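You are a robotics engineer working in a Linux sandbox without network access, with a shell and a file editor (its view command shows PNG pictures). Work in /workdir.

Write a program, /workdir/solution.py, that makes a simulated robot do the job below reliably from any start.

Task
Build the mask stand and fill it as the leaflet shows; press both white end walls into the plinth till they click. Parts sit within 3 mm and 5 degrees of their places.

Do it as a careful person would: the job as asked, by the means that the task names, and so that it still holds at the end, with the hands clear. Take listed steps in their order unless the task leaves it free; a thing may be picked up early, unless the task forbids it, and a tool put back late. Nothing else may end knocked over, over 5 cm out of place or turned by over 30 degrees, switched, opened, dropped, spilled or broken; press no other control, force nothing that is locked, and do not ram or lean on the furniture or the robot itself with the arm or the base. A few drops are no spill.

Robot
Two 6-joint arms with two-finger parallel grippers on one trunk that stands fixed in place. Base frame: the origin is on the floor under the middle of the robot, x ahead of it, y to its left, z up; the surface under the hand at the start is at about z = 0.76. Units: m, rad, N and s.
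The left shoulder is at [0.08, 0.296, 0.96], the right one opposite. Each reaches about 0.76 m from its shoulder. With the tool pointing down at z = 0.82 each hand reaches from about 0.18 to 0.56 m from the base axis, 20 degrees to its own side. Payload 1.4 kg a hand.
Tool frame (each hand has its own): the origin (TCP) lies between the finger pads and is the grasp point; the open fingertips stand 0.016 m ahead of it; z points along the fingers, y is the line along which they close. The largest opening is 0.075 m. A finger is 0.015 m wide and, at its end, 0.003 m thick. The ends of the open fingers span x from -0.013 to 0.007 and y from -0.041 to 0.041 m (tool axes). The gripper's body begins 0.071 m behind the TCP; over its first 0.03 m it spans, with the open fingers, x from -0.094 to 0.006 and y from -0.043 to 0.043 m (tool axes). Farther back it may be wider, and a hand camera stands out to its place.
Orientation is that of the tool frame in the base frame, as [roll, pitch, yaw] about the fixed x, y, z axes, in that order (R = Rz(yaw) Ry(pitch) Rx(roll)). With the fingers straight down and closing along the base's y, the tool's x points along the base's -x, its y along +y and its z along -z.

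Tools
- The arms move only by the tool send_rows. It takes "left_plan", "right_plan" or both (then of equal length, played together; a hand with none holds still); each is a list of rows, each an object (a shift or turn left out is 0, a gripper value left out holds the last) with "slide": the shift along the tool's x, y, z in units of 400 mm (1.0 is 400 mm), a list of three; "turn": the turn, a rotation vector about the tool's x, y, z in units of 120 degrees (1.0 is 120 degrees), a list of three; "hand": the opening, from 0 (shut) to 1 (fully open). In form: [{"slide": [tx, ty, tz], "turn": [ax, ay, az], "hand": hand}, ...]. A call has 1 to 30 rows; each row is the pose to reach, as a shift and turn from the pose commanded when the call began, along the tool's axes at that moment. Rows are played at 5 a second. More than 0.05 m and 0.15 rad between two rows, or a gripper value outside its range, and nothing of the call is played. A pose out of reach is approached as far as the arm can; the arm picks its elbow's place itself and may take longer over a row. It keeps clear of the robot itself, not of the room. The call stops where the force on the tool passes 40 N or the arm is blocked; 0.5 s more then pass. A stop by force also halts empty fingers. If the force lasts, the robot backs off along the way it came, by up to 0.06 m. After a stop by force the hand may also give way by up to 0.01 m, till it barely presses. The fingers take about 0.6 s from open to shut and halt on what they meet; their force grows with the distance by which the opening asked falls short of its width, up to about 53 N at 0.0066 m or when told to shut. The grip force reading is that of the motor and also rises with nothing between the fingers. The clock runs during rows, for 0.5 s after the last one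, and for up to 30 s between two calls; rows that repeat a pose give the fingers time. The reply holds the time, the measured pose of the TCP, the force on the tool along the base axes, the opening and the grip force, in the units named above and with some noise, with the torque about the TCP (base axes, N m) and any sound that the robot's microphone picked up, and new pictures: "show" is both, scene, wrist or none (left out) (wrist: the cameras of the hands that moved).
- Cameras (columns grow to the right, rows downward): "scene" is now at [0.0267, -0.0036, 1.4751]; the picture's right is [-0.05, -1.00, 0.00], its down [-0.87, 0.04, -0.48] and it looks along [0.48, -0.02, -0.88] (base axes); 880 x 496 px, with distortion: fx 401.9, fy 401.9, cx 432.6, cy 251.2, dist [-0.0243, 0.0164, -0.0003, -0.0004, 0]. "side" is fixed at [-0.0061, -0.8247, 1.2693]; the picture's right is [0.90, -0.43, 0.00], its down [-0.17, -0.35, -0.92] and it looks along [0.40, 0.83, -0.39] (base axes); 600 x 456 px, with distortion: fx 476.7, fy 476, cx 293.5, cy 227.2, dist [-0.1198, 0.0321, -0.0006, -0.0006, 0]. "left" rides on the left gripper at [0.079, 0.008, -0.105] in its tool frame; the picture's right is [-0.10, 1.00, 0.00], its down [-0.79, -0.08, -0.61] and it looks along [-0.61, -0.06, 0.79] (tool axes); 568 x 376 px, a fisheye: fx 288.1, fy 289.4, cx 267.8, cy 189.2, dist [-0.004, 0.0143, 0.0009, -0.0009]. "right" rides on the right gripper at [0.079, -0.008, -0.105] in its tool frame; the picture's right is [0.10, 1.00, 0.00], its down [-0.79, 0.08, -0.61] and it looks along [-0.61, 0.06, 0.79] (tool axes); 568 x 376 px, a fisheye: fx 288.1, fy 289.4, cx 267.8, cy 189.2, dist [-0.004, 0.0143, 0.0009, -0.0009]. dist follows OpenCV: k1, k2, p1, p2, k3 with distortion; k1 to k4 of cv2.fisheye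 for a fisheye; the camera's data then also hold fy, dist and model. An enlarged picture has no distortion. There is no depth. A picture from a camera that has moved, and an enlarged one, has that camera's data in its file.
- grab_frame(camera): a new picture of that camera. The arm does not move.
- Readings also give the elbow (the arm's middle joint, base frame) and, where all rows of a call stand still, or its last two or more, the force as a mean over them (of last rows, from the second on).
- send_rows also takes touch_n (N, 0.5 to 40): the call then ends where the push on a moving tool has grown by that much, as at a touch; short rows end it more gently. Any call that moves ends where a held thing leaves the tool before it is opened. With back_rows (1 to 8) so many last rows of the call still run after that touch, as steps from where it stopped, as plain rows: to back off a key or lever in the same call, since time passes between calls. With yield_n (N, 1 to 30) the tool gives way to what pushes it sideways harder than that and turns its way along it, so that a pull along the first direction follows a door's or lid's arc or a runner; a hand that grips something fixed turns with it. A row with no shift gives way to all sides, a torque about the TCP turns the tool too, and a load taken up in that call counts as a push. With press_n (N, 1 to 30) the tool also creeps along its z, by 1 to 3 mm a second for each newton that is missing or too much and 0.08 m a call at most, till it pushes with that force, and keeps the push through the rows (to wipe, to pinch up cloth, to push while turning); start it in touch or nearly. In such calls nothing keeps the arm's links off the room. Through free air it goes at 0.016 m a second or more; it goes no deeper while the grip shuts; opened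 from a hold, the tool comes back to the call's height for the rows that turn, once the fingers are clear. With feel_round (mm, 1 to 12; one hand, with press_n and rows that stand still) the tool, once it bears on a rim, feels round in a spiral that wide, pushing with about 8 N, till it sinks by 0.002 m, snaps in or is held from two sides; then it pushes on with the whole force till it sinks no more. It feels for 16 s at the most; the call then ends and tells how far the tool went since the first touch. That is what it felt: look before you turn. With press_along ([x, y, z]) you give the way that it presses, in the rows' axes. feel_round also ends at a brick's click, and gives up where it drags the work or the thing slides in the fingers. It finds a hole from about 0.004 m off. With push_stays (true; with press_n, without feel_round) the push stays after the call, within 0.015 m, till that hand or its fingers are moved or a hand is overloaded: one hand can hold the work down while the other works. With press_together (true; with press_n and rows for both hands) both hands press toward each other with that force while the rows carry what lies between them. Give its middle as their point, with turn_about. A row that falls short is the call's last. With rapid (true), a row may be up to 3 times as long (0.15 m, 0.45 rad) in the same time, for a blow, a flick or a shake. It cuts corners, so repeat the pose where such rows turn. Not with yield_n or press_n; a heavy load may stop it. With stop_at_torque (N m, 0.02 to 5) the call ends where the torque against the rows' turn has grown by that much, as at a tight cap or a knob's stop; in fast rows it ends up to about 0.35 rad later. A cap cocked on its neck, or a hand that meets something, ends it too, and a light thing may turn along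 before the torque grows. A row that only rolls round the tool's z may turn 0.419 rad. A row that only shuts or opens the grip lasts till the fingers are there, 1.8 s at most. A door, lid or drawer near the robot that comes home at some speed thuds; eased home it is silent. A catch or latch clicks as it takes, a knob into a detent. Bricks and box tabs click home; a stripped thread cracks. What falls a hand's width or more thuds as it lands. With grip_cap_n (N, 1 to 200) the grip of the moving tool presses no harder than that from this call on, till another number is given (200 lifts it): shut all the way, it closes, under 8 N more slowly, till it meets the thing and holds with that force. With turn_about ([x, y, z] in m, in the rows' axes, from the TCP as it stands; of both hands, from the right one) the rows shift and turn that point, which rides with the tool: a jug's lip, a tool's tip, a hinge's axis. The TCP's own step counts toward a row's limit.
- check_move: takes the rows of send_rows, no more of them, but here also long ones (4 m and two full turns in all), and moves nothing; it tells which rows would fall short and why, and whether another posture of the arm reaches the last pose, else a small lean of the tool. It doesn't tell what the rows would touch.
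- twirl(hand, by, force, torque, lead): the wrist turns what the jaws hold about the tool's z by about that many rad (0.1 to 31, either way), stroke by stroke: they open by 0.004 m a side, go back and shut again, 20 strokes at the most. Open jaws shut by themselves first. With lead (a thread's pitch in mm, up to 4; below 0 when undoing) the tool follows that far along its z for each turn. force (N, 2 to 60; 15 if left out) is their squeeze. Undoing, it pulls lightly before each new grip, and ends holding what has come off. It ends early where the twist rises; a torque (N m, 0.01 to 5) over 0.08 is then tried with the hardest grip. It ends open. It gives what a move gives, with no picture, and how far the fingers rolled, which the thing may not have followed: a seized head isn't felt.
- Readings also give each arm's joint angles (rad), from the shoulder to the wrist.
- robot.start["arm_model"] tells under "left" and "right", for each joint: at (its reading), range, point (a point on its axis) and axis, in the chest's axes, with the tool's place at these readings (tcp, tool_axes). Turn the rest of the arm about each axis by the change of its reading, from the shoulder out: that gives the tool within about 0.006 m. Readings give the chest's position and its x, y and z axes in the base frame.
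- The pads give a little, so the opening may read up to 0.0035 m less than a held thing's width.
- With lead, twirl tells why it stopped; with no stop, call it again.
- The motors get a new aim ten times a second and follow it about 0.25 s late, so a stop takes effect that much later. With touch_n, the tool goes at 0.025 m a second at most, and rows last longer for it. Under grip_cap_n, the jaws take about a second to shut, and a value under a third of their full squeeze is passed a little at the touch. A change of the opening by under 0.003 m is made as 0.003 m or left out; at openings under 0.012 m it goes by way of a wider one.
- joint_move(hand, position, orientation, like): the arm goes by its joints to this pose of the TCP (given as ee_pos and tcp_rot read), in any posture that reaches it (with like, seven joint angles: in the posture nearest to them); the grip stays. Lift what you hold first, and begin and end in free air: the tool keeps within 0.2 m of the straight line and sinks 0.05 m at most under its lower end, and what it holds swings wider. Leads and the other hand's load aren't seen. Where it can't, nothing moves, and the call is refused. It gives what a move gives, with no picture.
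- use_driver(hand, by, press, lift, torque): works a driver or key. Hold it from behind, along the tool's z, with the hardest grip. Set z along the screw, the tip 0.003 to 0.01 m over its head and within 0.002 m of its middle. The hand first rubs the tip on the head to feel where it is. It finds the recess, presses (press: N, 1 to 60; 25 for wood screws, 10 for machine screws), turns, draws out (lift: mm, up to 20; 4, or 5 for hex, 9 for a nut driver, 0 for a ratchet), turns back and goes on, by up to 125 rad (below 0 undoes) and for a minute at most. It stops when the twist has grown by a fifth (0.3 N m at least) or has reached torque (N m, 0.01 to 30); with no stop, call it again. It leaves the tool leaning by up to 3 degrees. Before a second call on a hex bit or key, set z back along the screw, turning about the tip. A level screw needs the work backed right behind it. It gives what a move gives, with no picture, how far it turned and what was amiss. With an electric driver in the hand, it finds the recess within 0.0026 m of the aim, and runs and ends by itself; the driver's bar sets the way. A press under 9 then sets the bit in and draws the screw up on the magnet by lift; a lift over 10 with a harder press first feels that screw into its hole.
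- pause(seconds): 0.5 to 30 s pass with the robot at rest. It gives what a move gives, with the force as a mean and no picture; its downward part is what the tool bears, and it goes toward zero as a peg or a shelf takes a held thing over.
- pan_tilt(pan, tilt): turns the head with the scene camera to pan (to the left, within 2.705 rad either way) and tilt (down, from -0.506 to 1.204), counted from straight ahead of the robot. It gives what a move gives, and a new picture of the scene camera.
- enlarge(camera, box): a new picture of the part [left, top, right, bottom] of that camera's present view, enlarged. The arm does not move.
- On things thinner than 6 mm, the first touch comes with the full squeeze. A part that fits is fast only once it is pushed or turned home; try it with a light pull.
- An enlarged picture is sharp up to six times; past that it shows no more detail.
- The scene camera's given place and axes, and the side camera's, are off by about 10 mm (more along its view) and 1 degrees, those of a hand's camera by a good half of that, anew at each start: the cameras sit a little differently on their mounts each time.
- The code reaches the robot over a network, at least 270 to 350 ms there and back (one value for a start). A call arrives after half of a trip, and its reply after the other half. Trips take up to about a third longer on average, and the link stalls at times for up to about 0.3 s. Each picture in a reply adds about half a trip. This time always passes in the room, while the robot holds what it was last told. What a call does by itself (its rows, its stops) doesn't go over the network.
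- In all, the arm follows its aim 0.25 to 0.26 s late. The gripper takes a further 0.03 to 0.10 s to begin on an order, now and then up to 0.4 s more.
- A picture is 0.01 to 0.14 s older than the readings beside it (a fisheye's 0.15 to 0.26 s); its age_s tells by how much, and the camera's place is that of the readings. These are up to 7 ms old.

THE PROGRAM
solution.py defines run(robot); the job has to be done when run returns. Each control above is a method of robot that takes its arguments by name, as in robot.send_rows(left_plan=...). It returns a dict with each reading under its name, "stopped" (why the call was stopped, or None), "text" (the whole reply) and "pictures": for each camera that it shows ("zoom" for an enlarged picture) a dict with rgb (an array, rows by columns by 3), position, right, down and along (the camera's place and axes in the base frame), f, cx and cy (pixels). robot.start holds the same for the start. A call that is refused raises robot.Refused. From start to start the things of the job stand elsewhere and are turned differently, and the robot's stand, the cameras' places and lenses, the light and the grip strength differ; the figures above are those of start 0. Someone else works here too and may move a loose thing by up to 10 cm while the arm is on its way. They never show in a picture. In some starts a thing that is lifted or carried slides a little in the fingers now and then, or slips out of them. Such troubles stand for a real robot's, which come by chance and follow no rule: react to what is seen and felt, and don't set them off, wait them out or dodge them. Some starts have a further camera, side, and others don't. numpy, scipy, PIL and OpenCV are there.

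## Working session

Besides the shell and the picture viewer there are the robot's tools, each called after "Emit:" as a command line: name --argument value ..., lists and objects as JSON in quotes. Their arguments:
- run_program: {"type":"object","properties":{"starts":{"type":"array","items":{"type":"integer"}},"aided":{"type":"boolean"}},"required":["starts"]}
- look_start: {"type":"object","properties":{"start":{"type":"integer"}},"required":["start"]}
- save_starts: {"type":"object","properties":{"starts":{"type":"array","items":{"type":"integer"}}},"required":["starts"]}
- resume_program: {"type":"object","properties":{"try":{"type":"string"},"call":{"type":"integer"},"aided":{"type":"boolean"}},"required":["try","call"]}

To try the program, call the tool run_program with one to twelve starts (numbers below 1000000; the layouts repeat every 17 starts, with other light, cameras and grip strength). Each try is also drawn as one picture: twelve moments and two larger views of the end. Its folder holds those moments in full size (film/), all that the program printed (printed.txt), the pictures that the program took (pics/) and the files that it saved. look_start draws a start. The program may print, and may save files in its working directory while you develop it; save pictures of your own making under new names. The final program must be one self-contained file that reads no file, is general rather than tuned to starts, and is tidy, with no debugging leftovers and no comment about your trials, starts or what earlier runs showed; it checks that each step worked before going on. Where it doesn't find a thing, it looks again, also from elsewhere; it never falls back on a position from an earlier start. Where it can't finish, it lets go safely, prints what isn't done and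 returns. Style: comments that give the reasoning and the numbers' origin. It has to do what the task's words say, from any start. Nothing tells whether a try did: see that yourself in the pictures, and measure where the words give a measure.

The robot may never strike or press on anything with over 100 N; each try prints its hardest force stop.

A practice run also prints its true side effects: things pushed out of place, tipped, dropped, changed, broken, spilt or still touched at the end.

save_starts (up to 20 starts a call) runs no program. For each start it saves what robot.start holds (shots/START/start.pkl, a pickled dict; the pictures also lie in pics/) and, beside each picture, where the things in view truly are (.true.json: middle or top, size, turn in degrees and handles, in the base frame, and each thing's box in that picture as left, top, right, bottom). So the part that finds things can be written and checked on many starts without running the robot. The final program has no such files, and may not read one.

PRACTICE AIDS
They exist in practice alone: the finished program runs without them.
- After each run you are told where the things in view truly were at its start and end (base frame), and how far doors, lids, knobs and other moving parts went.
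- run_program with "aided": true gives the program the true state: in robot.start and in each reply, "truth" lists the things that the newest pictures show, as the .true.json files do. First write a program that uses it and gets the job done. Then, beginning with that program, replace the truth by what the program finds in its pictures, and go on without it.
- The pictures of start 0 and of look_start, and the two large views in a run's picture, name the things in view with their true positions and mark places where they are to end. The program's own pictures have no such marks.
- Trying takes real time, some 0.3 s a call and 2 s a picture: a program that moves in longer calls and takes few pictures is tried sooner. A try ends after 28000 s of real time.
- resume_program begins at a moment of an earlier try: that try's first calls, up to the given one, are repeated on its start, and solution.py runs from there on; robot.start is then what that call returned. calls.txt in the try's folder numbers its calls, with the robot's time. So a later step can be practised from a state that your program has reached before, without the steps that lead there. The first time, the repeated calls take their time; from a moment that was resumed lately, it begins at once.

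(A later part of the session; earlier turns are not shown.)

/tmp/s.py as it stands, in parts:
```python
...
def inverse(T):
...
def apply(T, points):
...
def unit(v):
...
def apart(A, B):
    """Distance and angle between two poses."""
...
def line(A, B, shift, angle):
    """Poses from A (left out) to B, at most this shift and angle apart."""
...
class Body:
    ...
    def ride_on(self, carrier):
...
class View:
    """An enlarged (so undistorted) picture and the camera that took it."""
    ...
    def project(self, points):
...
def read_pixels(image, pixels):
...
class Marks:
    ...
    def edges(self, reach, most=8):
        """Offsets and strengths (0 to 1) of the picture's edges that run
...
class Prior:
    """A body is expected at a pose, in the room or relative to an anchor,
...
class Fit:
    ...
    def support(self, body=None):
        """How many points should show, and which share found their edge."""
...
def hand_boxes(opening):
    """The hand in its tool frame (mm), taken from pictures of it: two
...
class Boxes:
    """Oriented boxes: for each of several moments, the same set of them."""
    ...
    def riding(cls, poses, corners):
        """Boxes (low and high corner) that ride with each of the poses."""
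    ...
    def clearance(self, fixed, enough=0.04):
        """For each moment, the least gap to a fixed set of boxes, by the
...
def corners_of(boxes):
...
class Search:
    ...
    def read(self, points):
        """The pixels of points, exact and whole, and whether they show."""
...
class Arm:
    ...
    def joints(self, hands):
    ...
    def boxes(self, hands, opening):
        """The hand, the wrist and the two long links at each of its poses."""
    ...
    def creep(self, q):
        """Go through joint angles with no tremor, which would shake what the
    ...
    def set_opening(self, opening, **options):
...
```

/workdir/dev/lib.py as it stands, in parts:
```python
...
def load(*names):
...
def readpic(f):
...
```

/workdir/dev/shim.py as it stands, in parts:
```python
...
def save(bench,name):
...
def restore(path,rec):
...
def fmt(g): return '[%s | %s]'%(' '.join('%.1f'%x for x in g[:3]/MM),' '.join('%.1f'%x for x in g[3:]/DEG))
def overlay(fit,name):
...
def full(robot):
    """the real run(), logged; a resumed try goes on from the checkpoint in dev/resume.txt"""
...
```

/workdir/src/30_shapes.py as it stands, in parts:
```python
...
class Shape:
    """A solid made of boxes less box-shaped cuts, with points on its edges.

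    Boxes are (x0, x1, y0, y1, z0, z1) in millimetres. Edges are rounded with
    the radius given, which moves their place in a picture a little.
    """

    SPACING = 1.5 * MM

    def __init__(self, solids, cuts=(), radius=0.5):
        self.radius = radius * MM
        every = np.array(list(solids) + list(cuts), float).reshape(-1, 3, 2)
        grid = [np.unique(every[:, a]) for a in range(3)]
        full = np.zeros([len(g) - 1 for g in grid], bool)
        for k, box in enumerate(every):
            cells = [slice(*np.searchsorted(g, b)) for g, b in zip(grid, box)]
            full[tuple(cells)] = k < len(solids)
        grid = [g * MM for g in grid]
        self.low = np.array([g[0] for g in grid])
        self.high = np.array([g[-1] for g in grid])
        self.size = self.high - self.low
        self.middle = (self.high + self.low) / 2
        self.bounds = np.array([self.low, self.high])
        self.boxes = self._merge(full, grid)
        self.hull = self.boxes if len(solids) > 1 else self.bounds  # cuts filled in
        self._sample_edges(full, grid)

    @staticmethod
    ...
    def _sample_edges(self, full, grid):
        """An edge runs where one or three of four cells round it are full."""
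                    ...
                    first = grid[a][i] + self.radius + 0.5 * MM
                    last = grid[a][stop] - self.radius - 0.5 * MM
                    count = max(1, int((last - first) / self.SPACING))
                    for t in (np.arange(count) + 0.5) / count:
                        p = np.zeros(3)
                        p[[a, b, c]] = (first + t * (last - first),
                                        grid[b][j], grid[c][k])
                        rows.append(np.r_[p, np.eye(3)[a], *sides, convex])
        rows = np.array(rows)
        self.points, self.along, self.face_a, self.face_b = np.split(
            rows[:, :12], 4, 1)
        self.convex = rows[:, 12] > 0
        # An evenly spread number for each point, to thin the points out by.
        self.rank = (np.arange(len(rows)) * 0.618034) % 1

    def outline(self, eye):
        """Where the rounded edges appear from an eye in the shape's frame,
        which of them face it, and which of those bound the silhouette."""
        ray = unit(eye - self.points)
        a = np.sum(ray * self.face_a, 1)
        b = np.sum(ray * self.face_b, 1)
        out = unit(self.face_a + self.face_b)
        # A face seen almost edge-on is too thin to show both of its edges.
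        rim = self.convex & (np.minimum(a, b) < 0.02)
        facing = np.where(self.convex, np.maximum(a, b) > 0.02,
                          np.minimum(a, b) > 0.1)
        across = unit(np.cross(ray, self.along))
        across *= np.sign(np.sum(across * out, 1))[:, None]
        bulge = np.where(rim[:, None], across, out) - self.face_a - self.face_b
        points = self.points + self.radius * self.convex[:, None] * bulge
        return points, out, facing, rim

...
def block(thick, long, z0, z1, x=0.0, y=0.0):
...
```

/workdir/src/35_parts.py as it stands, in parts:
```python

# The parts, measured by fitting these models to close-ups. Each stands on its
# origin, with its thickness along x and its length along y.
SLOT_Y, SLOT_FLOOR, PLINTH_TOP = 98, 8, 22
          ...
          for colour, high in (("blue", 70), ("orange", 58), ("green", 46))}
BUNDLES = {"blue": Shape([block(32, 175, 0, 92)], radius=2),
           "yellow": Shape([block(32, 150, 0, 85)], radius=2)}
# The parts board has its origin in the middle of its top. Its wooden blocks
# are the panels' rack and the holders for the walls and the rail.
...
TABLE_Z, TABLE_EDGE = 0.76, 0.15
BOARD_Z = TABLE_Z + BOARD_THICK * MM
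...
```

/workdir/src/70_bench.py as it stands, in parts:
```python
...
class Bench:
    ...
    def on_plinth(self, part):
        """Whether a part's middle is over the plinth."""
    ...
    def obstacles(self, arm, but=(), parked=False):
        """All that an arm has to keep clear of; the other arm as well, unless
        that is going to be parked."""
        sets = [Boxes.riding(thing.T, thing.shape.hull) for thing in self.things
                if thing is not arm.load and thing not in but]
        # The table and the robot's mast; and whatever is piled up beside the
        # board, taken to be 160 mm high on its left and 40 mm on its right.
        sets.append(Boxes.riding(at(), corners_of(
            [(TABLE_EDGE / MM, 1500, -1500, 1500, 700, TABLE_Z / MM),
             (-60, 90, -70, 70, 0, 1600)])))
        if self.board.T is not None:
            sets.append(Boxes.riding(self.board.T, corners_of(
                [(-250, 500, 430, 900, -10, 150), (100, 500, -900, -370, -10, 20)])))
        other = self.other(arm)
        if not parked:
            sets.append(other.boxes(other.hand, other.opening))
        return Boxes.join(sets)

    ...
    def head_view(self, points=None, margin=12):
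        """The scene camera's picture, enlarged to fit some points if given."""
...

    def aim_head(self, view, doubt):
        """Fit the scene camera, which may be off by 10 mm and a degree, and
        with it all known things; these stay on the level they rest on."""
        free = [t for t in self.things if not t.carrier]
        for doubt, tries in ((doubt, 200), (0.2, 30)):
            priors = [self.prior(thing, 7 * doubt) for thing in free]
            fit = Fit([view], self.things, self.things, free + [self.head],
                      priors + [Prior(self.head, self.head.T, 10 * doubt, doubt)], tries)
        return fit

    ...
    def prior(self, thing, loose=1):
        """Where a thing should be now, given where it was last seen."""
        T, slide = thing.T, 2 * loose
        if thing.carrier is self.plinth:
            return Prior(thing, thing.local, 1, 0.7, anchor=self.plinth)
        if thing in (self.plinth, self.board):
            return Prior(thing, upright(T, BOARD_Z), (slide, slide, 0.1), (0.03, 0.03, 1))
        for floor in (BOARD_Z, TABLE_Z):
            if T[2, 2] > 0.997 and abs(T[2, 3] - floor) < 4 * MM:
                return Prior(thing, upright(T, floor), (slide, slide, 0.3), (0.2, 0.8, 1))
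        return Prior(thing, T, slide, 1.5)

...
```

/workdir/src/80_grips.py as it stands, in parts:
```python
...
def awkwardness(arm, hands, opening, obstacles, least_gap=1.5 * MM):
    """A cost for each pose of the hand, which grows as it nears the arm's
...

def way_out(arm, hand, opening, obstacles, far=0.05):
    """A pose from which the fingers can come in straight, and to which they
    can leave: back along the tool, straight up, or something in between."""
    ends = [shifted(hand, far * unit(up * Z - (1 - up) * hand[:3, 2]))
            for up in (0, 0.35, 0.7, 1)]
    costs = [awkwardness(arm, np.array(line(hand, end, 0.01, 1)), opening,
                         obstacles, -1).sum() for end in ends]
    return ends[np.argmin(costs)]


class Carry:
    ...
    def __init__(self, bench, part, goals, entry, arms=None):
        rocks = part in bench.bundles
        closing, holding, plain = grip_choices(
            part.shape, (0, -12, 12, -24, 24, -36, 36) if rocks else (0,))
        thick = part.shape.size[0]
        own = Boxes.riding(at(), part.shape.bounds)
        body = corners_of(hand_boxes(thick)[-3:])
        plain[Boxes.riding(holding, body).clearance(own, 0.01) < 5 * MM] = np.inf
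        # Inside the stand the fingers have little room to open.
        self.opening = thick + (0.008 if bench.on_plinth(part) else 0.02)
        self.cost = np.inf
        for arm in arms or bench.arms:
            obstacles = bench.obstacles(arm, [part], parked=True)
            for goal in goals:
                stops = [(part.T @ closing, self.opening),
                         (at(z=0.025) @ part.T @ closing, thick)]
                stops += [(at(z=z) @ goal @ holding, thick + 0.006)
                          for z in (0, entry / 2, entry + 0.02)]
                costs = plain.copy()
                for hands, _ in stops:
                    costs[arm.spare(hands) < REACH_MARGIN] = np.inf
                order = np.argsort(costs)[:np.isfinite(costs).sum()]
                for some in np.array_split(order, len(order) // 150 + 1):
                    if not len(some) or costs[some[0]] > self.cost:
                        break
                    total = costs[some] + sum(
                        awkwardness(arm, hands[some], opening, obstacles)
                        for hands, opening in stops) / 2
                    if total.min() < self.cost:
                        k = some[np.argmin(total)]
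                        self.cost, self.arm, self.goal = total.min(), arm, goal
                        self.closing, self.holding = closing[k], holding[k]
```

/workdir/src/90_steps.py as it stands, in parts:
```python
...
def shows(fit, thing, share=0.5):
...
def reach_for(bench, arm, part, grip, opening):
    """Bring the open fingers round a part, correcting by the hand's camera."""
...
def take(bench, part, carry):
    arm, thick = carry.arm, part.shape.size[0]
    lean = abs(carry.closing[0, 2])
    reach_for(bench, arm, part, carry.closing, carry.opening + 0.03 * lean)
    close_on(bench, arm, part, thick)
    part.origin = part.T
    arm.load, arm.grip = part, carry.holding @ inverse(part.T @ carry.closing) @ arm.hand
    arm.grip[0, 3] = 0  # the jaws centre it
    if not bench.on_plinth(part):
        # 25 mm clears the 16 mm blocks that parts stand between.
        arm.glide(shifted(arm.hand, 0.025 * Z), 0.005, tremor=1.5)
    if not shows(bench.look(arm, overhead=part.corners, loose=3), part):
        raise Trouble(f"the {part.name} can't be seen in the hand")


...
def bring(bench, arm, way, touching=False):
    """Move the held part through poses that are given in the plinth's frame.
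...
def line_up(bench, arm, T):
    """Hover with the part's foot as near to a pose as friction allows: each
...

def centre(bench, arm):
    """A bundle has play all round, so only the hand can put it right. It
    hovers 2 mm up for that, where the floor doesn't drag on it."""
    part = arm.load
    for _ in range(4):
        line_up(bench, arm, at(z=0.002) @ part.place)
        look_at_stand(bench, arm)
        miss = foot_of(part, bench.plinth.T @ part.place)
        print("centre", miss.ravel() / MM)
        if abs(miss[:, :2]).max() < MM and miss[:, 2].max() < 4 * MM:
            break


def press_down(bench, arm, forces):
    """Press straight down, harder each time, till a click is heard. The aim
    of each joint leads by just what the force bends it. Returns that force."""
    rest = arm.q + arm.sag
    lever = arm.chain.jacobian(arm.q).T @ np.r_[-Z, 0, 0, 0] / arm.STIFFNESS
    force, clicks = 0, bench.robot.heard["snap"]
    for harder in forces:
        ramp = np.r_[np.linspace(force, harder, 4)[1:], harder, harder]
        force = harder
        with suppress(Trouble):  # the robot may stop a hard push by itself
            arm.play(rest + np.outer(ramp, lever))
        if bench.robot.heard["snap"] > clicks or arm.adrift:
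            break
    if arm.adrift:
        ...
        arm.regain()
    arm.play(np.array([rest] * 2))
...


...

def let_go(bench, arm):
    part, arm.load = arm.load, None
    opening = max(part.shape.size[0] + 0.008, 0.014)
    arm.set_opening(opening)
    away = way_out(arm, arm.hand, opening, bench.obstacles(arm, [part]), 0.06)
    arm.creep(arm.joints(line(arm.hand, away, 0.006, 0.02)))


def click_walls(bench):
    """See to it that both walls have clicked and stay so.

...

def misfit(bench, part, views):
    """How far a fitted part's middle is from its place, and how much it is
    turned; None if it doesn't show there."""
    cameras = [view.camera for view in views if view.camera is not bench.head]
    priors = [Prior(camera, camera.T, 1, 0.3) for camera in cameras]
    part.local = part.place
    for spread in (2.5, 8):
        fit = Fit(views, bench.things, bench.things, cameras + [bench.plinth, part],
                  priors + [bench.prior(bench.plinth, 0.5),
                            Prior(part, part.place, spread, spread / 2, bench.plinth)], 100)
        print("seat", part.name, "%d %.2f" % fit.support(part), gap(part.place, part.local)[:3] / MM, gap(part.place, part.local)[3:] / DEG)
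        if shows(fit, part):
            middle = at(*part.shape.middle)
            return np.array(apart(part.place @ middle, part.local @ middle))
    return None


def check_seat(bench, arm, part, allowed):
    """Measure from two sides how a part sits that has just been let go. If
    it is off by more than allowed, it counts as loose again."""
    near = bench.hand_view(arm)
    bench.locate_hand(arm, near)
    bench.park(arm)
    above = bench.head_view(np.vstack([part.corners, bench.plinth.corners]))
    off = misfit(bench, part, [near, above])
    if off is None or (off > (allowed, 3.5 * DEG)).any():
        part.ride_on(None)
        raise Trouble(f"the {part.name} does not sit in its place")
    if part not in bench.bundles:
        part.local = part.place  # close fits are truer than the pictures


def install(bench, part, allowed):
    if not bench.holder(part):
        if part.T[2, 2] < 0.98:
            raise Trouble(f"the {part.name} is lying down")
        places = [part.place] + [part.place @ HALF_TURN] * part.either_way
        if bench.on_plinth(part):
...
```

View /workdir/v/a.png

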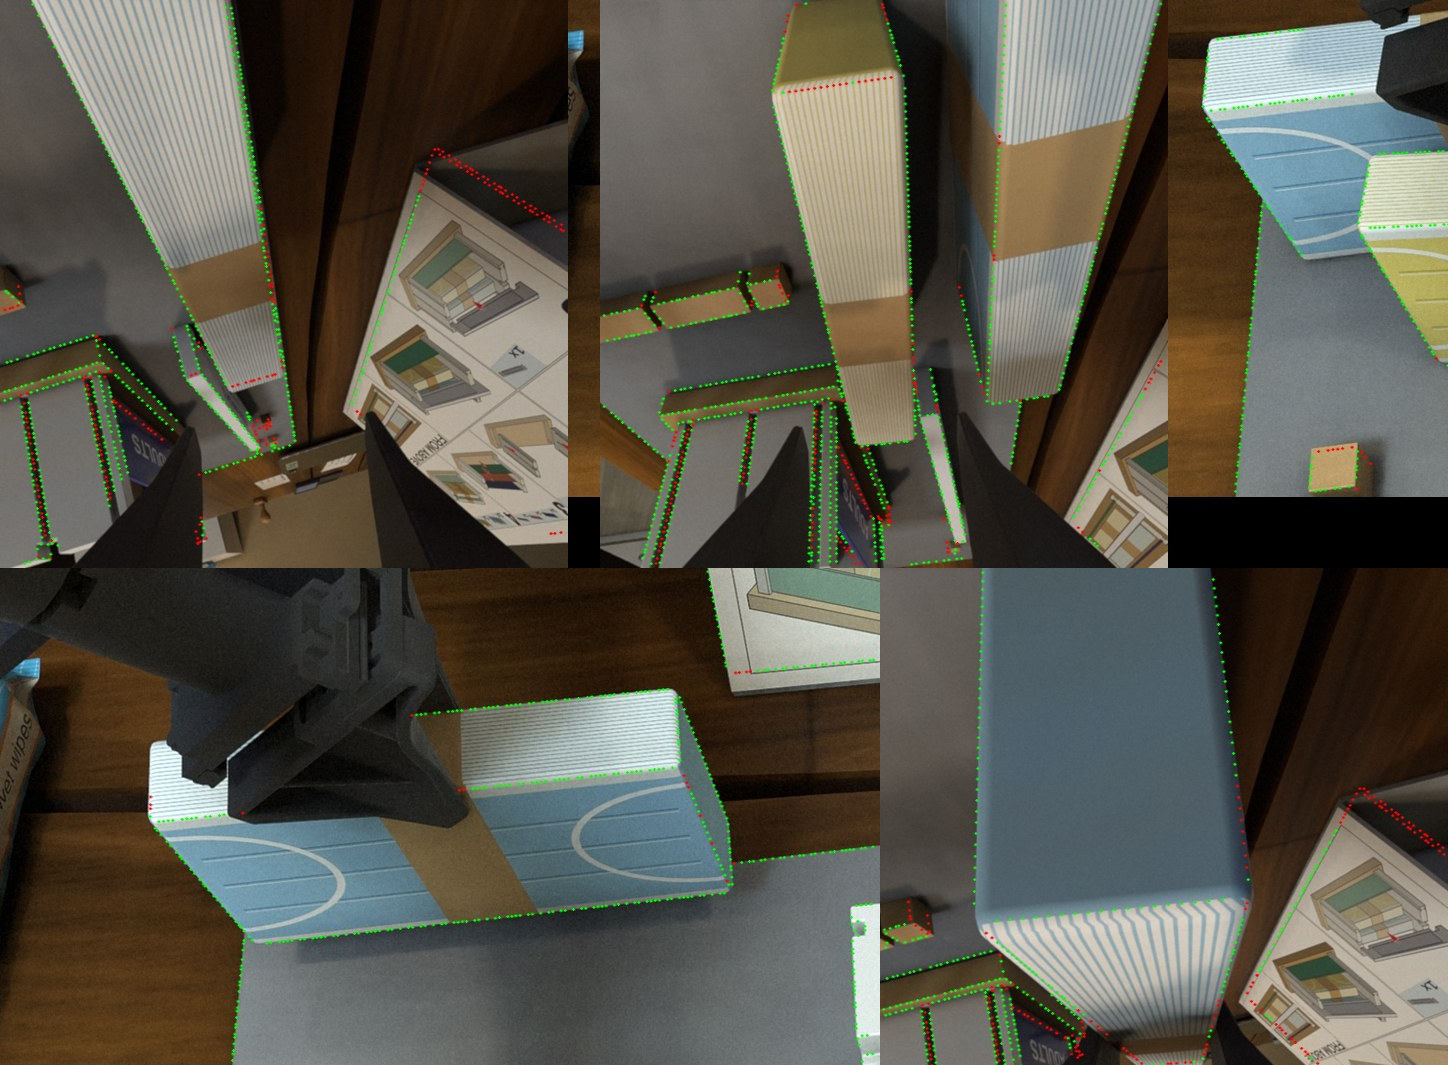

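```bash
cd /workdir && cat > dev/t17.py <<'EOF'
from shim import *
b=restore('/workdir/runs/025_start40/cp_270.pkl',None)
fs=sorted(glob.glob('/workdir/runs/025_start40/pics/*zoom*.png'))
def head(n):
    return [f for f in fs if int(f.split('/')[-1][:3])>=n and readpic(f)['rgb'].shape[1]==880][0]
ims=[]
for part,n in((b.bundles[0],284),(b.bundles[1],334)):
    f=head(n); v=View(readpic(f),b.head); T0=part.T; part.T=at(z=.025)@T0
    fit=Fit([v],[part],[part],[part],[Prior(part,part.T,3,2)],200); print(f,fit.support(),fmt(gap(T0,part.T)))
    s=4; L,H=part.shape.size[1:]/MM
    side=-np.sign(part.T[0,0])
    yy,zz=np.meshgrid(np.arange(-95*s,95*s)/s,np.arange(100*s,-5*s,-1)/s)
    face=read_pixels(v.rgb,v.project(apply(part.T,np.stack([16*side+0*yy,yy,zz],-1)*MM))[0])
    yy,xx=np.meshgrid(np.arange(-95*s,95*s)/s,np.arange(-20*s,20*s)/s)
    top=read_pixels(v.rgb,v.project(apply(part.T,np.stack([xx*side,yy,H+0*yy],-1)*MM))[0])
    ims.append(np.vstack([top,face]))
    rb=np.log(face[...,0]/face[...,2])
    for name,prof,x0,sg in(('z',np.median(rb[:,[*range(200,290),*range(470,560)]],1),100,-1),('y',np.median(rb[240:360],0),-95,1)):
        d=abs(np.gradient(cv2.GaussianBlur(prof[:,None],(0,0),2).ravel())); k=[i for i in range(1,len(d)-1) if d[i]>=d[max(i-6,0):i+7].max() and d[i]>.012]
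        print(name,[x0+sg*i/s for i in k])
    part.T=None
Image.fromarray(np.hstack(ims).astype(np.uint8)).save('/workdir/v/a.png')
EOF
cd dev && python3 t17.py
```

```text
/workdir/runs/025_start40/pics/284_zoom.png (44, np.float64(0.022727272727272728)) [-0.6 0.8 24.7 | -0.4 -0.1 -0.1]
z []
y []
/workdir/runs/025_start40/pics/334_zoom.png (30, np.float64(0.1)) [-0.0 -3.4 24.3 | 0.5 -0.1 0.3]
z []
y []
```

View /workdir/v/a.png

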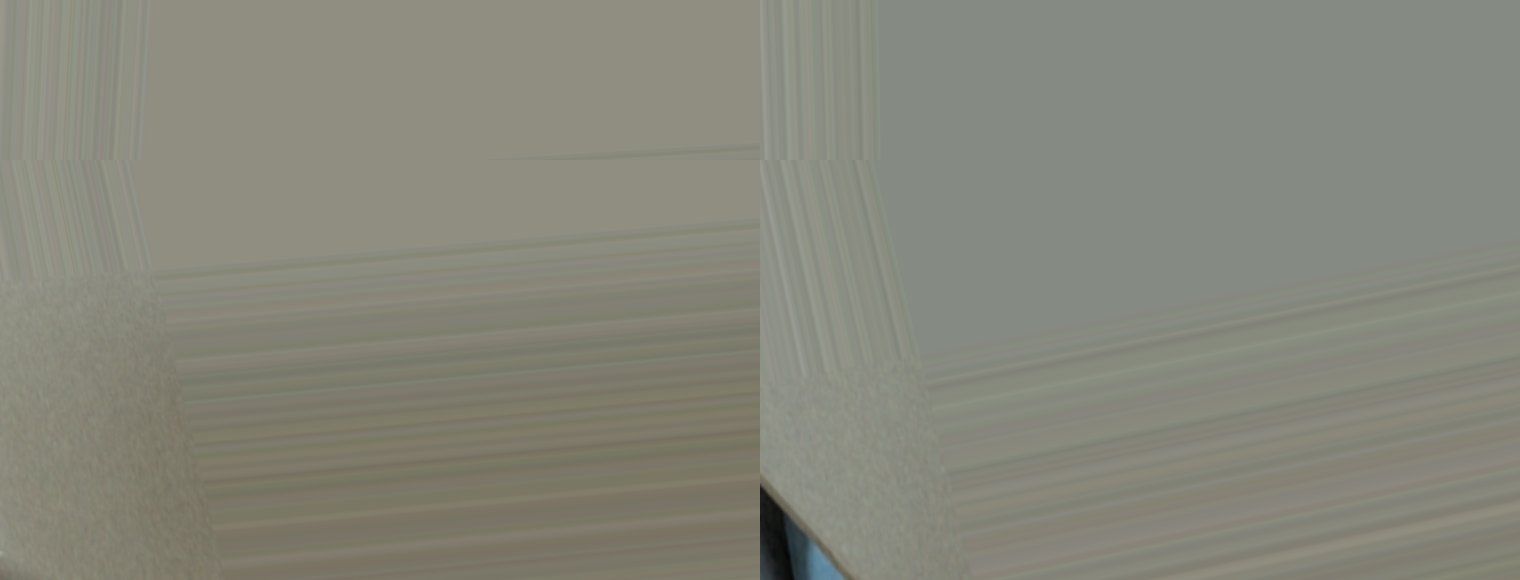

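```bash
cd /workdir/dev && python3 - <<'EOF'
s=open('t17.py').read()
i=s.index('def head'); j=s.index('ims=[]')
s=s[:i]+'''heads=[f for f in fs if json.load(open(f[:-4]+'.json'))['position'][2]>1.4]
def head(part):
    def off(f):
        p=json.load(open(f[:-4]+'.json')); l=apply(inverse(b.head.T),part.T[:3,3]+[0,0,.07]); return np.linalg.norm(p['f']*l[:2]/l[2]+[p['cx']-440,p['cy']-248])+1e6*(p['f']<1500)
    return min(heads,key=off)
'''+s[j:].replace('head(n)','head(part)')
open('t17.py','w').write(s)
EOF
python3 t17.py
```

```text
/workdir/runs/025_start40/pics/330_zoom.png (322, np.float64(0.7391304347826086)) [-1.1 2.0 21.2 | 0.7 0.7 0.6]
z [90.25, 87.75, 80.0, 60.0, 42.5, 24.75, 4.75, 1.0]
y [-91.25, -79.75, -75.0, -15.25, 16.0, 74.25]
/workdir/runs/025_start40/pics/384_zoom.png (362, np.float64(0.580110497237569)) [-0.1 0.1 27.0 | -0.7 -0.8 -1.5]
z [93.25, 89.5, 83.0, 65.75, 50.75, 35.75, 19.0, 15.75]
y [-90.5, -18.25, 13.0, 84.0]
```

View /workdir/v/a.png

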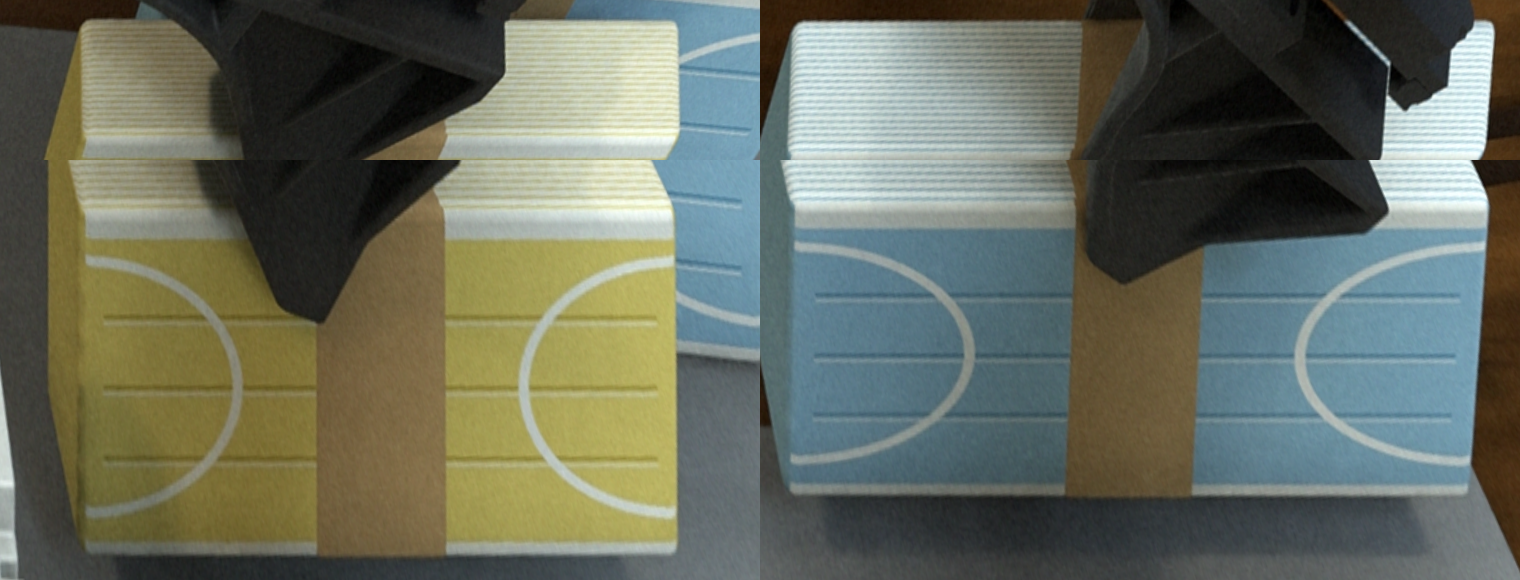

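```bash
cd /workdir && cat > dev/ed.py <<'EOF'
def sub(path, old, new, count=1):
    path='/workdir/src/'+path; s=open(path).read()
    assert old in s, (path, old[:60])
    open(path,'w').write(s.replace(old,new,count))
def between(path,a,b,new):
    path='/workdir/src/'+path; s=open(path).read(); i=s.index(a); j=s.index(b,i) if b else len(s)
    open(path,'w').write(s[:i]+new+s[j:])
EOF
cd dev && python3 - <<'EOF'
from ed import *
f='30_shapes.py'
sub(f,'''    the radius given, which moves their place in a picture a little.
''','''    the radius given, which moves their place in a picture a little. Prints
    are straight borders of colour: two ends and the normal of their face.
''')
sub(f,'cuts=(), radius=0.5):','cuts=(), radius=0.5, prints=()):')
sub(f,'''        self._sample_edges(full, grid)
''','''        rows = self._sample_edges(full, grid)
        for first, last, normal in np.array(prints, float):
            count = int(np.linalg.norm(last - first) * MM / self.SPACING)
            rows += [np.r_[p * MM, unit(last - first), normal, normal, False]
                     for p in np.linspace(first, last, count)]
        self.points, self.along, self.face_a, self.face_b, convex = np.split(
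            np.array(rows), [3, 6, 9, 12], 1)
        self.convex = convex[:, 0] > 0
        # An evenly spread number for each point, to thin the points out by.
        self.rank = (np.arange(len(rows)) * 0.618034) % 1
''')
between(f,'''        rows = np.array(rows)
        self.points, self.along''','    def outline','''        return rows

''')
f='35_parts.py'
sub(f,'''# The parts, measured''','''def bundle_shape(long, high):
    """A bundle has a 32 mm paper band round its middle, and a white hem
    along the top 9 % of its faces."""
    prints = []
    for side in (-1, 1):
        prints.append([(-13, 16 * side, high), (13, 16 * side, high), Z])
        for x in (-16, 16):
            prints += [[(x, 16 * side, 4), (x, 16 * side, high - 4), X * x / 16],
                       [(x, 18 * side, 0.91 * high), (x, (long / 2 - 4) * side, 0.91 * high),
                        X * x / 16]]
    return Shape([block(32, long, 0, high)], radius=2, prints=prints)


# The parts, measured''')
between(f,'BUNDLES = ','# The parts board','''BUNDLES = {"blue": bundle_shape(175, 92), "yellow": bundle_shape(150, 85)}
''')

f='90_steps.py'
between(f,'def misfit','def check_seat','')
between(f,'def centre','def press_down','''def misfit(bench, part, views):
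    """Fit a part that rests in the stand. Tells how far its middle is from its
    place and how much it is turned; infinitely much if it doesn't show there."""
    cameras = [view.camera for view in views if view.camera is not bench.head]
    priors = [Prior(camera, camera.T, 1, 0.3) for camera in cameras]
    # A bundle stands flat on the plinth; the rest sit in close fits.
    freedom = np.array([(1, 1, 0.1), (0.1, 0.1, 0.5)] if part in bench.bundles
                       else [(0.4, 0.4, 1), (0.5, 0.2, 0.2)])
    for spread in (3 * freedom, 8 * freedom, [8, 4]):
        part.T = bench.plinth.T @ part.place
        fit = Fit(views, bench.things, bench.things, cameras + [bench.plinth, part],
                  priors + [bench.prior(bench.plinth, 0.5),
                            Prior(part, part.place, *spread, bench.plinth)], 100)
        print("seat", part.name, "%d %.2f" % fit.support(part), *gap(part.place, inverse(bench.plinth.T) @ part.T) / np.repeat([MM, DEG], 3))
        if shows(fit, part, 0.6):
            middle = at(*part.shape.middle)
            return np.array(apart(bench.plinth.T @ part.place @ middle, part.T @ middle))
    return np.full(2, np.inf)


def centre(bench, arm):
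    """A bundle has play all round, so only the hand can put it right. It is
    measured resting on the plinth, where its height is known, and moved 2 mm
    above that, where nothing drags on it."""
    part = arm.load
    for _ in range(4):
        line_up(bench, arm, at(z=0.002) @ part.place)
        bring(bench, arm, [at(z=-0.005) @ part.place], touching=True)
        far, turned = misfit(bench, part, [bench.stand_view(part)])
        if far < np.inf:
            arm.grip = inverse(part.T) @ arm.hand
        if far == np.inf or far < MM and turned < 1.5 * DEG:
            return
    line_up(bench, arm, at(z=0.002) @ part.place)


''')
between(f,'''    above = bench.head_view(''','''        part.ride_on(None)''','''    if (misfit(bench, part, [near, bench.stand_view(part)]) > (allowed, 3.5 * DEG)).any():
''')
sub('70_bench.py','''    def aim_head(''','''    def stand_view(self, part):
        return self.head_view(np.vstack([part.corners, self.plinth.corners]))

    def aim_head(''')
sub('70_bench.py','for floor in (BOARD_Z, TABLE_Z):','for floor in (BOARD_Z, TABLE_Z, BOARD_Z + PLINTH_TOP * MM):')
between(f,'def let_go','def click_walls','''def let_go(bench, arm):
    part, arm.load = arm.load, None
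    obstacles = bench.obstacles(arm, [part])
    opening = roomiest_opening(arm, arm.hand, arm.width, obstacles)
    arm.set_opening(opening)
    away = way_out(arm, arm.hand, opening, obstacles, 0.06)
    arm.creep(arm.joints(line(arm.hand, away, 0.006, 0.02)))


''')
sub(f,'''    reach_for(bench, arm, part, carry.closing, carry.opening + 0.03 * lean)
''','''    opening = roomiest_opening(arm, part.T @ carry.closing, thick + 0.03 * lean,
                               bench.obstacles(arm, [part], parked=True))
    reach_for(bench, arm, part, carry.closing, opening)
''')
f='80_grips.py'
sub(f,'''def way_out(''','''def roomiest_opening(arm, hand, width, obstacles):
    """The opening at which the fingers keep farthest both from the part
    between them and from all round it. (Under 12 mm they open wider first.)"""
    plays = np.array([4, 6, 8, 10, 12]) * MM
    openings = np.clip(width + 2 * plays, 0.014, arm.WIDEST)
    rooms = [arm.boxes(hand, opening).clearance(obstacles)[0] for opening in openings]
    return openings[np.argmax(plays - 2 * np.maximum(plays - rooms - (min(rooms[0], plays[0]) < plays[0]) * 0, 0) )]


def way_out(''')
between(f,'''    rooms = [arm.boxes(hand, opening)''','def way_out','''    rooms = [Boxes.riding(hand, corners_of(hand_boxes(opening)[:-3])).clearance(obstacles)[0]
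             for opening in openings]
    return openings[np.argmax(np.minimum(plays, rooms))]


''')
sub(f,'''        self.opening = thick + (0.008 if bench.on_plinth(part) else 0.02)''','''        opening = thick + (0.008 if bench.on_plinth(part) else 0.016)''')
sub(f,'self.opening)','opening)')
sub(f,'''                        awkwardness(arm, hands[some], opening, obstacles)
                        for hands, opening in stops) / 2''','''                        awkwardness(arm, hands[some], wide, obstacles)
                        for hands, wide in stops) / 2''')
EOF
cat > t18.py <<'EOF'
from shim import *
b=restore('/workdir/runs/025_start40/cp_433.pkl',None)
fs=sorted(glob.glob('/workdir/runs/025_start40/pics/*zoom*.png'))
heads=[f for f in fs if json.load(open(f[:-4]+'.json'))['position'][2]>1.4 and json.load(open(f[:-4]+'.json'))['f']>1400]
P=b.plinth.T
for f in heads:
    n=int(f.split('/')[-1][:3])
    if 405<n<470:
        v=View(readpic(f),b.head); print(n,end=' ')
        for p in b.bundles[1:]: b.plinth.T=P; misfit(b,p,[v])
EOF
python3 t18.py | awk '{printf "%s ",$1; for(i=5;i<=NF;i++) printf "%.2f ",$i; print ""}'
```

```text
406 223.00 0.56 2.20 1.31 0.14 0.23 -0.01 -0.04 
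seat 0.57 1.57 2.15 1.08 0.76 -0.06 0.32 
seat 0.64 -2.73 -0.56 13.07 -0.99 -4.60 -0.84 
409 232.00 0.41 -0.29 0.64 -0.00 0.14 -0.09 0.81 
seat 0.44 -0.36 0.73 0.67 0.03 -0.73 1.85 
seat 0.49 -0.96 -1.68 12.29 -1.30 -4.71 -0.40 
412 249.00 0.53 3.83 -1.19 0.09 0.07 -0.17 -0.67 
seat 0.55 -0.93 0.47 0.16 0.75 -0.24 0.60 
seat 0.66 -11.04 1.86 5.39 1.89 7.73 1.64 
419 241.00 0.56 -1.51 0.29 0.04 -0.04 -0.22 -0.23 
seat 0.53 4.60 -0.93 -0.92 -0.39 -0.68 -1.22 
seat 0.68 -14.52 4.13 8.03 2.46 8.32 1.92 
427 247.00 0.53 2.45 -0.68 -0.04 0.00 -0.20 -1.03 
seat 0.56 -0.69 0.47 0.50 0.37 -1.32 0.02 
seat 0.68 -11.02 1.55 3.96 1.19 7.31 0.69 
433 242.00 0.74 -0.79 0.25 -0.06 0.13 -1.53 0.41 
442 325.00 0.76 -0.29 0.15 0.33 0.02 -2.11 0.40 
450 327.00 0.49 -0.98 -2.28 0.24 -0.09 -0.90 -0.49 
seat 0.50 1.21 0.37 -0.26 0.38 -1.97 -0.10 
seat 0.56 -11.90 4.23 3.43 2.97 5.11 2.67 
456 245.00 0.49 0.74 0.41 0.13 -0.12 -0.42 0.37 
seat 0.49 1.23 0.24 0.39 -0.27 -0.83 0.27 
seat 0.56 -23.03 6.09 16.20 -0.42 9.00 0.01 
462 242.00 0.80 -2.67 0.80 -0.49 0.25 0.93 0.48 
466 232.00 0.74 -0.18 0.72 -0.17 0.11 -1.43 0.10 
```

```bash
cd /workdir/dev && cat > t18.py <<'EOF'
from shim import *
b=restore('/workdir/runs/025_start40/cp_433.pkl',None)
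P=b.plinth.T; ims=[]
for n in (442,466):
    v=View(readpic(f'/workdir/runs/025_start40/pics/{n}_zoom.png'),b.head); p=b.bundles[1]; b.plinth.T=P
    p.local=at(-.001)@p.place
    fit=Fit([v],b.things,b.things,[b.plinth,p],[b.prior(b.plinth),Prior(p,p.local,(2,2,.1),(.05,.05,1),b.plinth)],100); print(fit.support(p),fmt(gap(p.place,p.local)))
    overlay(fit,'/tmp/o'); ims.append(Image.open('/tmp/o.jpg').crop((140,0,740,300)).resize((1200,600),Image.LANCZOS))
Image.fromarray(np.vstack(ims)).save('/workdir/v/a.png')
EOF
python3 t18.py
```

```text
(328, np.float64(0.6798780487804879)) [-3.0 0.1 0.0 | -0.0 0.0 1.4]
(232, np.float64(0.7758620689655172)) [-1.4 0.5 -0.1 | 0.0 0.1 -0.1]
```

View /workdir/v/a.png

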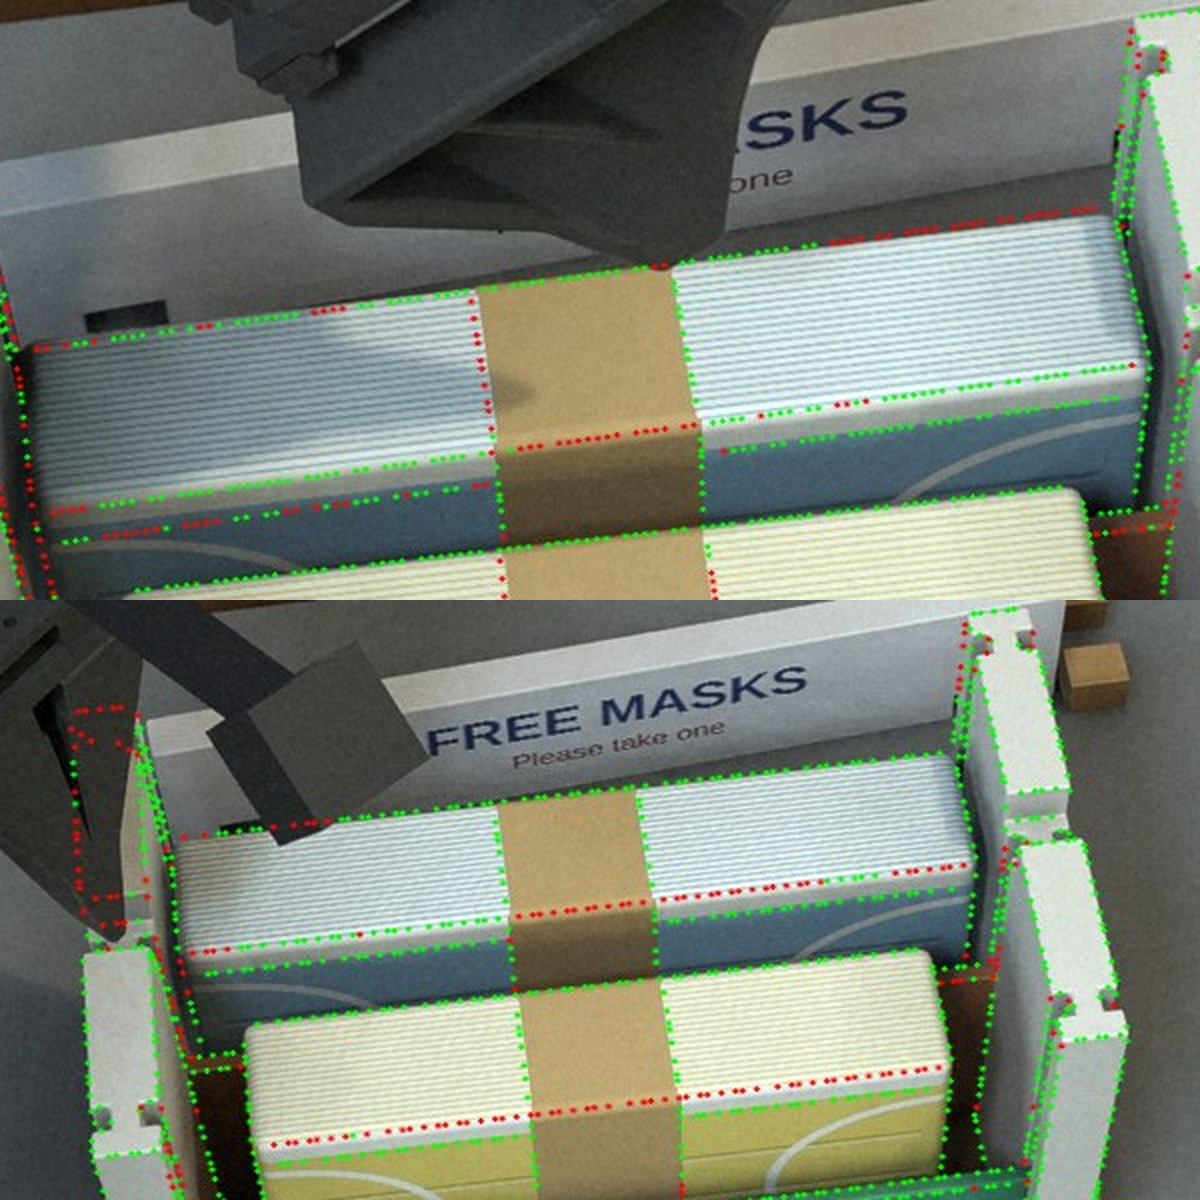

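```bash
cd /workdir/dev && python3 - <<'EOF'
from ed import *
sub('30_shapes.py','''        facing = np.where(self.convex, np.maximum(a, b) > 0.02,
                          np.minimum(a, b) > 0.1)
''','''        facing = np.where(self.convex, np.maximum(a, b) > 0.02,
                          np.minimum(a, b) > 0.1)
        if self.radius >= 2 * MM:  # so round an edge is sharp only in outline
            facing &= rim | ~self.convex
''')
EOF
cat > t18.py <<'EOF'
from shim import *
b=restore('/workdir/runs/025_start40/cp_433.pkl',None)
P=b.plinth.T
for n in (442,462,466,484,488):
  try: v=View(readpic(f'/workdir/runs/025_start40/pics/{n}_zoom.png'),b.head)
  except Exception: continue
  if v.size[0]!=880: continue
  for p in b.bundles:
    b.plinth.T=P; p.local=p.place
    fit=Fit([v],b.things,b.things,[b.plinth,p],[b.prior(b.plinth),Prior(p,p.local,(3,3,.1),(.05,.05,1.5),b.plinth)],100)
    m=[m for m in fit.marks if m.body is p][0]; off,st=m.edges(4); k=np.argmax(st*np.exp(-.5*(off/3)**2),1); off=off[np.arange(len(k)),k]
    pts=p.shape.points[m.index]; H=p.shape.high[2]; gz=m.gain@Z
    r=lambda s:'%.2f(%d)'%(np.median(off[s]/gz[s])/MM,s.sum()) if s.any() else '-'
    print(n,p.name,'%d %.2f'%fit.support(p),fmt(gap(p.place,p.local)),'hem',r(abs(pts[:,2]-.91*H)<1e-6),'far',r((abs(pts[:,2]-H)<1e-6)&(abs(abs(pts[:,0])-.016)<1e-6)))
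EOF
python3 t18.py
```

```text
442 yellow bundle 231 0.85 [-0.6 1.2 -0.1 | 0.0 0.0 -0.2] hem 0.97(56) far -0.49(78)
442 blue bundle 238 0.78 [-2.5 0.0 -0.1 | -0.0 0.1 0.2] hem 0.76(68) far -0.53(89)
462 yellow bundle 170 0.92 [-0.5 1.2 -0.1 | 0.0 0.0 -0.3] hem 0.88(41) far -0.60(58)
462 blue bundle 174 0.93 [-1.6 0.5 -0.1 | 0.0 0.0 -0.0] hem 0.80(50) far -0.60(66)
466 yellow bundle 164 0.95 [-0.4 1.2 -0.1 | 0.0 0.0 -0.3] hem 0.84(40) far -0.61(55)
466 blue bundle 166 0.92 [-1.5 0.5 -0.1 | 0.0 0.0 -0.1] hem 0.72(47) far -0.59(63)
488 yellow bundle 65 0.91 [0.4 1.2 -0.0 | 0.0 0.0 -0.1] hem 2.74(16) far -1.35(22)
488 blue bundle 70 0.67 [3.0 0.1 -0.0 | 0.0 -0.0 0.2] hem -0.30(20) far 0.10(25)
```

```bash
cd /workdir && sed -i 's/0\.91 \* high/0.925 * high/g; s/top 9 % of/top 7.5 % of/' src/35_parts.py && sed -n '/^def roomiest/,/^def way_out/p' src/80_grips.py && cd dev && sed -i 's/\.91\*H/.925*H/' t18.py && python3 t18.py | head -4; python3 t12.py 4 7 | cut -c1-330
```

```text
def roomiest_opening(arm, hand, width, obstacles):
    """The opening at which the fingers keep farthest both from the part
    between them and from all round it. (Under 12 mm they open wider first.)"""
    plays = np.array([4, 6, 8, 10, 12]) * MM
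    openings = np.clip(width + 2 * plays, 0.014, arm.WIDEST)
    rooms = [Boxes.riding(hand, corners_of(hand_boxes(opening)[:-3])).clearance(obstacles)[0]
             for opening in openings]
    return openings[np.argmax(np.minimum(plays, rooms))]


def way_out(arm, hand, opening, obstacles, far=0.05):
442 yellow bundle 230 0.93 [-0.8 1.2 -0.1 | 0.0 0.0 -0.3] hem 0.08(56) far -0.12(78)
442 blue bundle 238 0.85 [-2.8 0.1 -0.0 | -0.0 0.0 0.4] hem 0.02(68) far -0.07(89)
462 yellow bundle 169 0.92 [-0.8 1.2 -0.0 | 0.0 0.0 -0.3] hem 0.09(41) far -0.12(58)
462 blue bundle 175 0.92 [-2.0 0.6 -0.0 | 0.0 -0.0 0.0] hem 0.02(50) far -0.07(66)
4 [0.47 0.02] r y-30 d22 sl40 cam-1 lean0 c1.8 | r y0 d22 sl20 cam-1 lean0 c0.9 | l y0 d12 sl-50 cam+1 lean0 c2.4 | l y15 d22 sl-30 cam+1 lean0 c1.5 | l y15 d12 sl-20 cam+1 lean0 c1.2 | l y0 d4 sl-20 cam+1 lean11 c2.0 | l y0 d-1 sl-50 cam+1 lean-15 c4.5 | l y0 d12 sl30 cam-1 lean0 c1.4 2s
7 [ 0.33 -0.03] r y0 d22 sl10 cam-1 lean0 c0.9 | r y0 d22 sl10 cam-1 lean0 c0.8 | l y0 d12 sl-20 cam+1 lean0 c1.1 | l y15 d12 sl-10 cam+1 lean0 c1.0 | l y15 d12 sl-10 cam+1 lean0 c1.1 | r y0 d4 sl10 cam-1 lean0 c1.3 | l y0 d-1 sl-20 cam+1 lean0 c2.0 | r y0 d12 sl10 cam-1 lean0 c0.9 2s
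```

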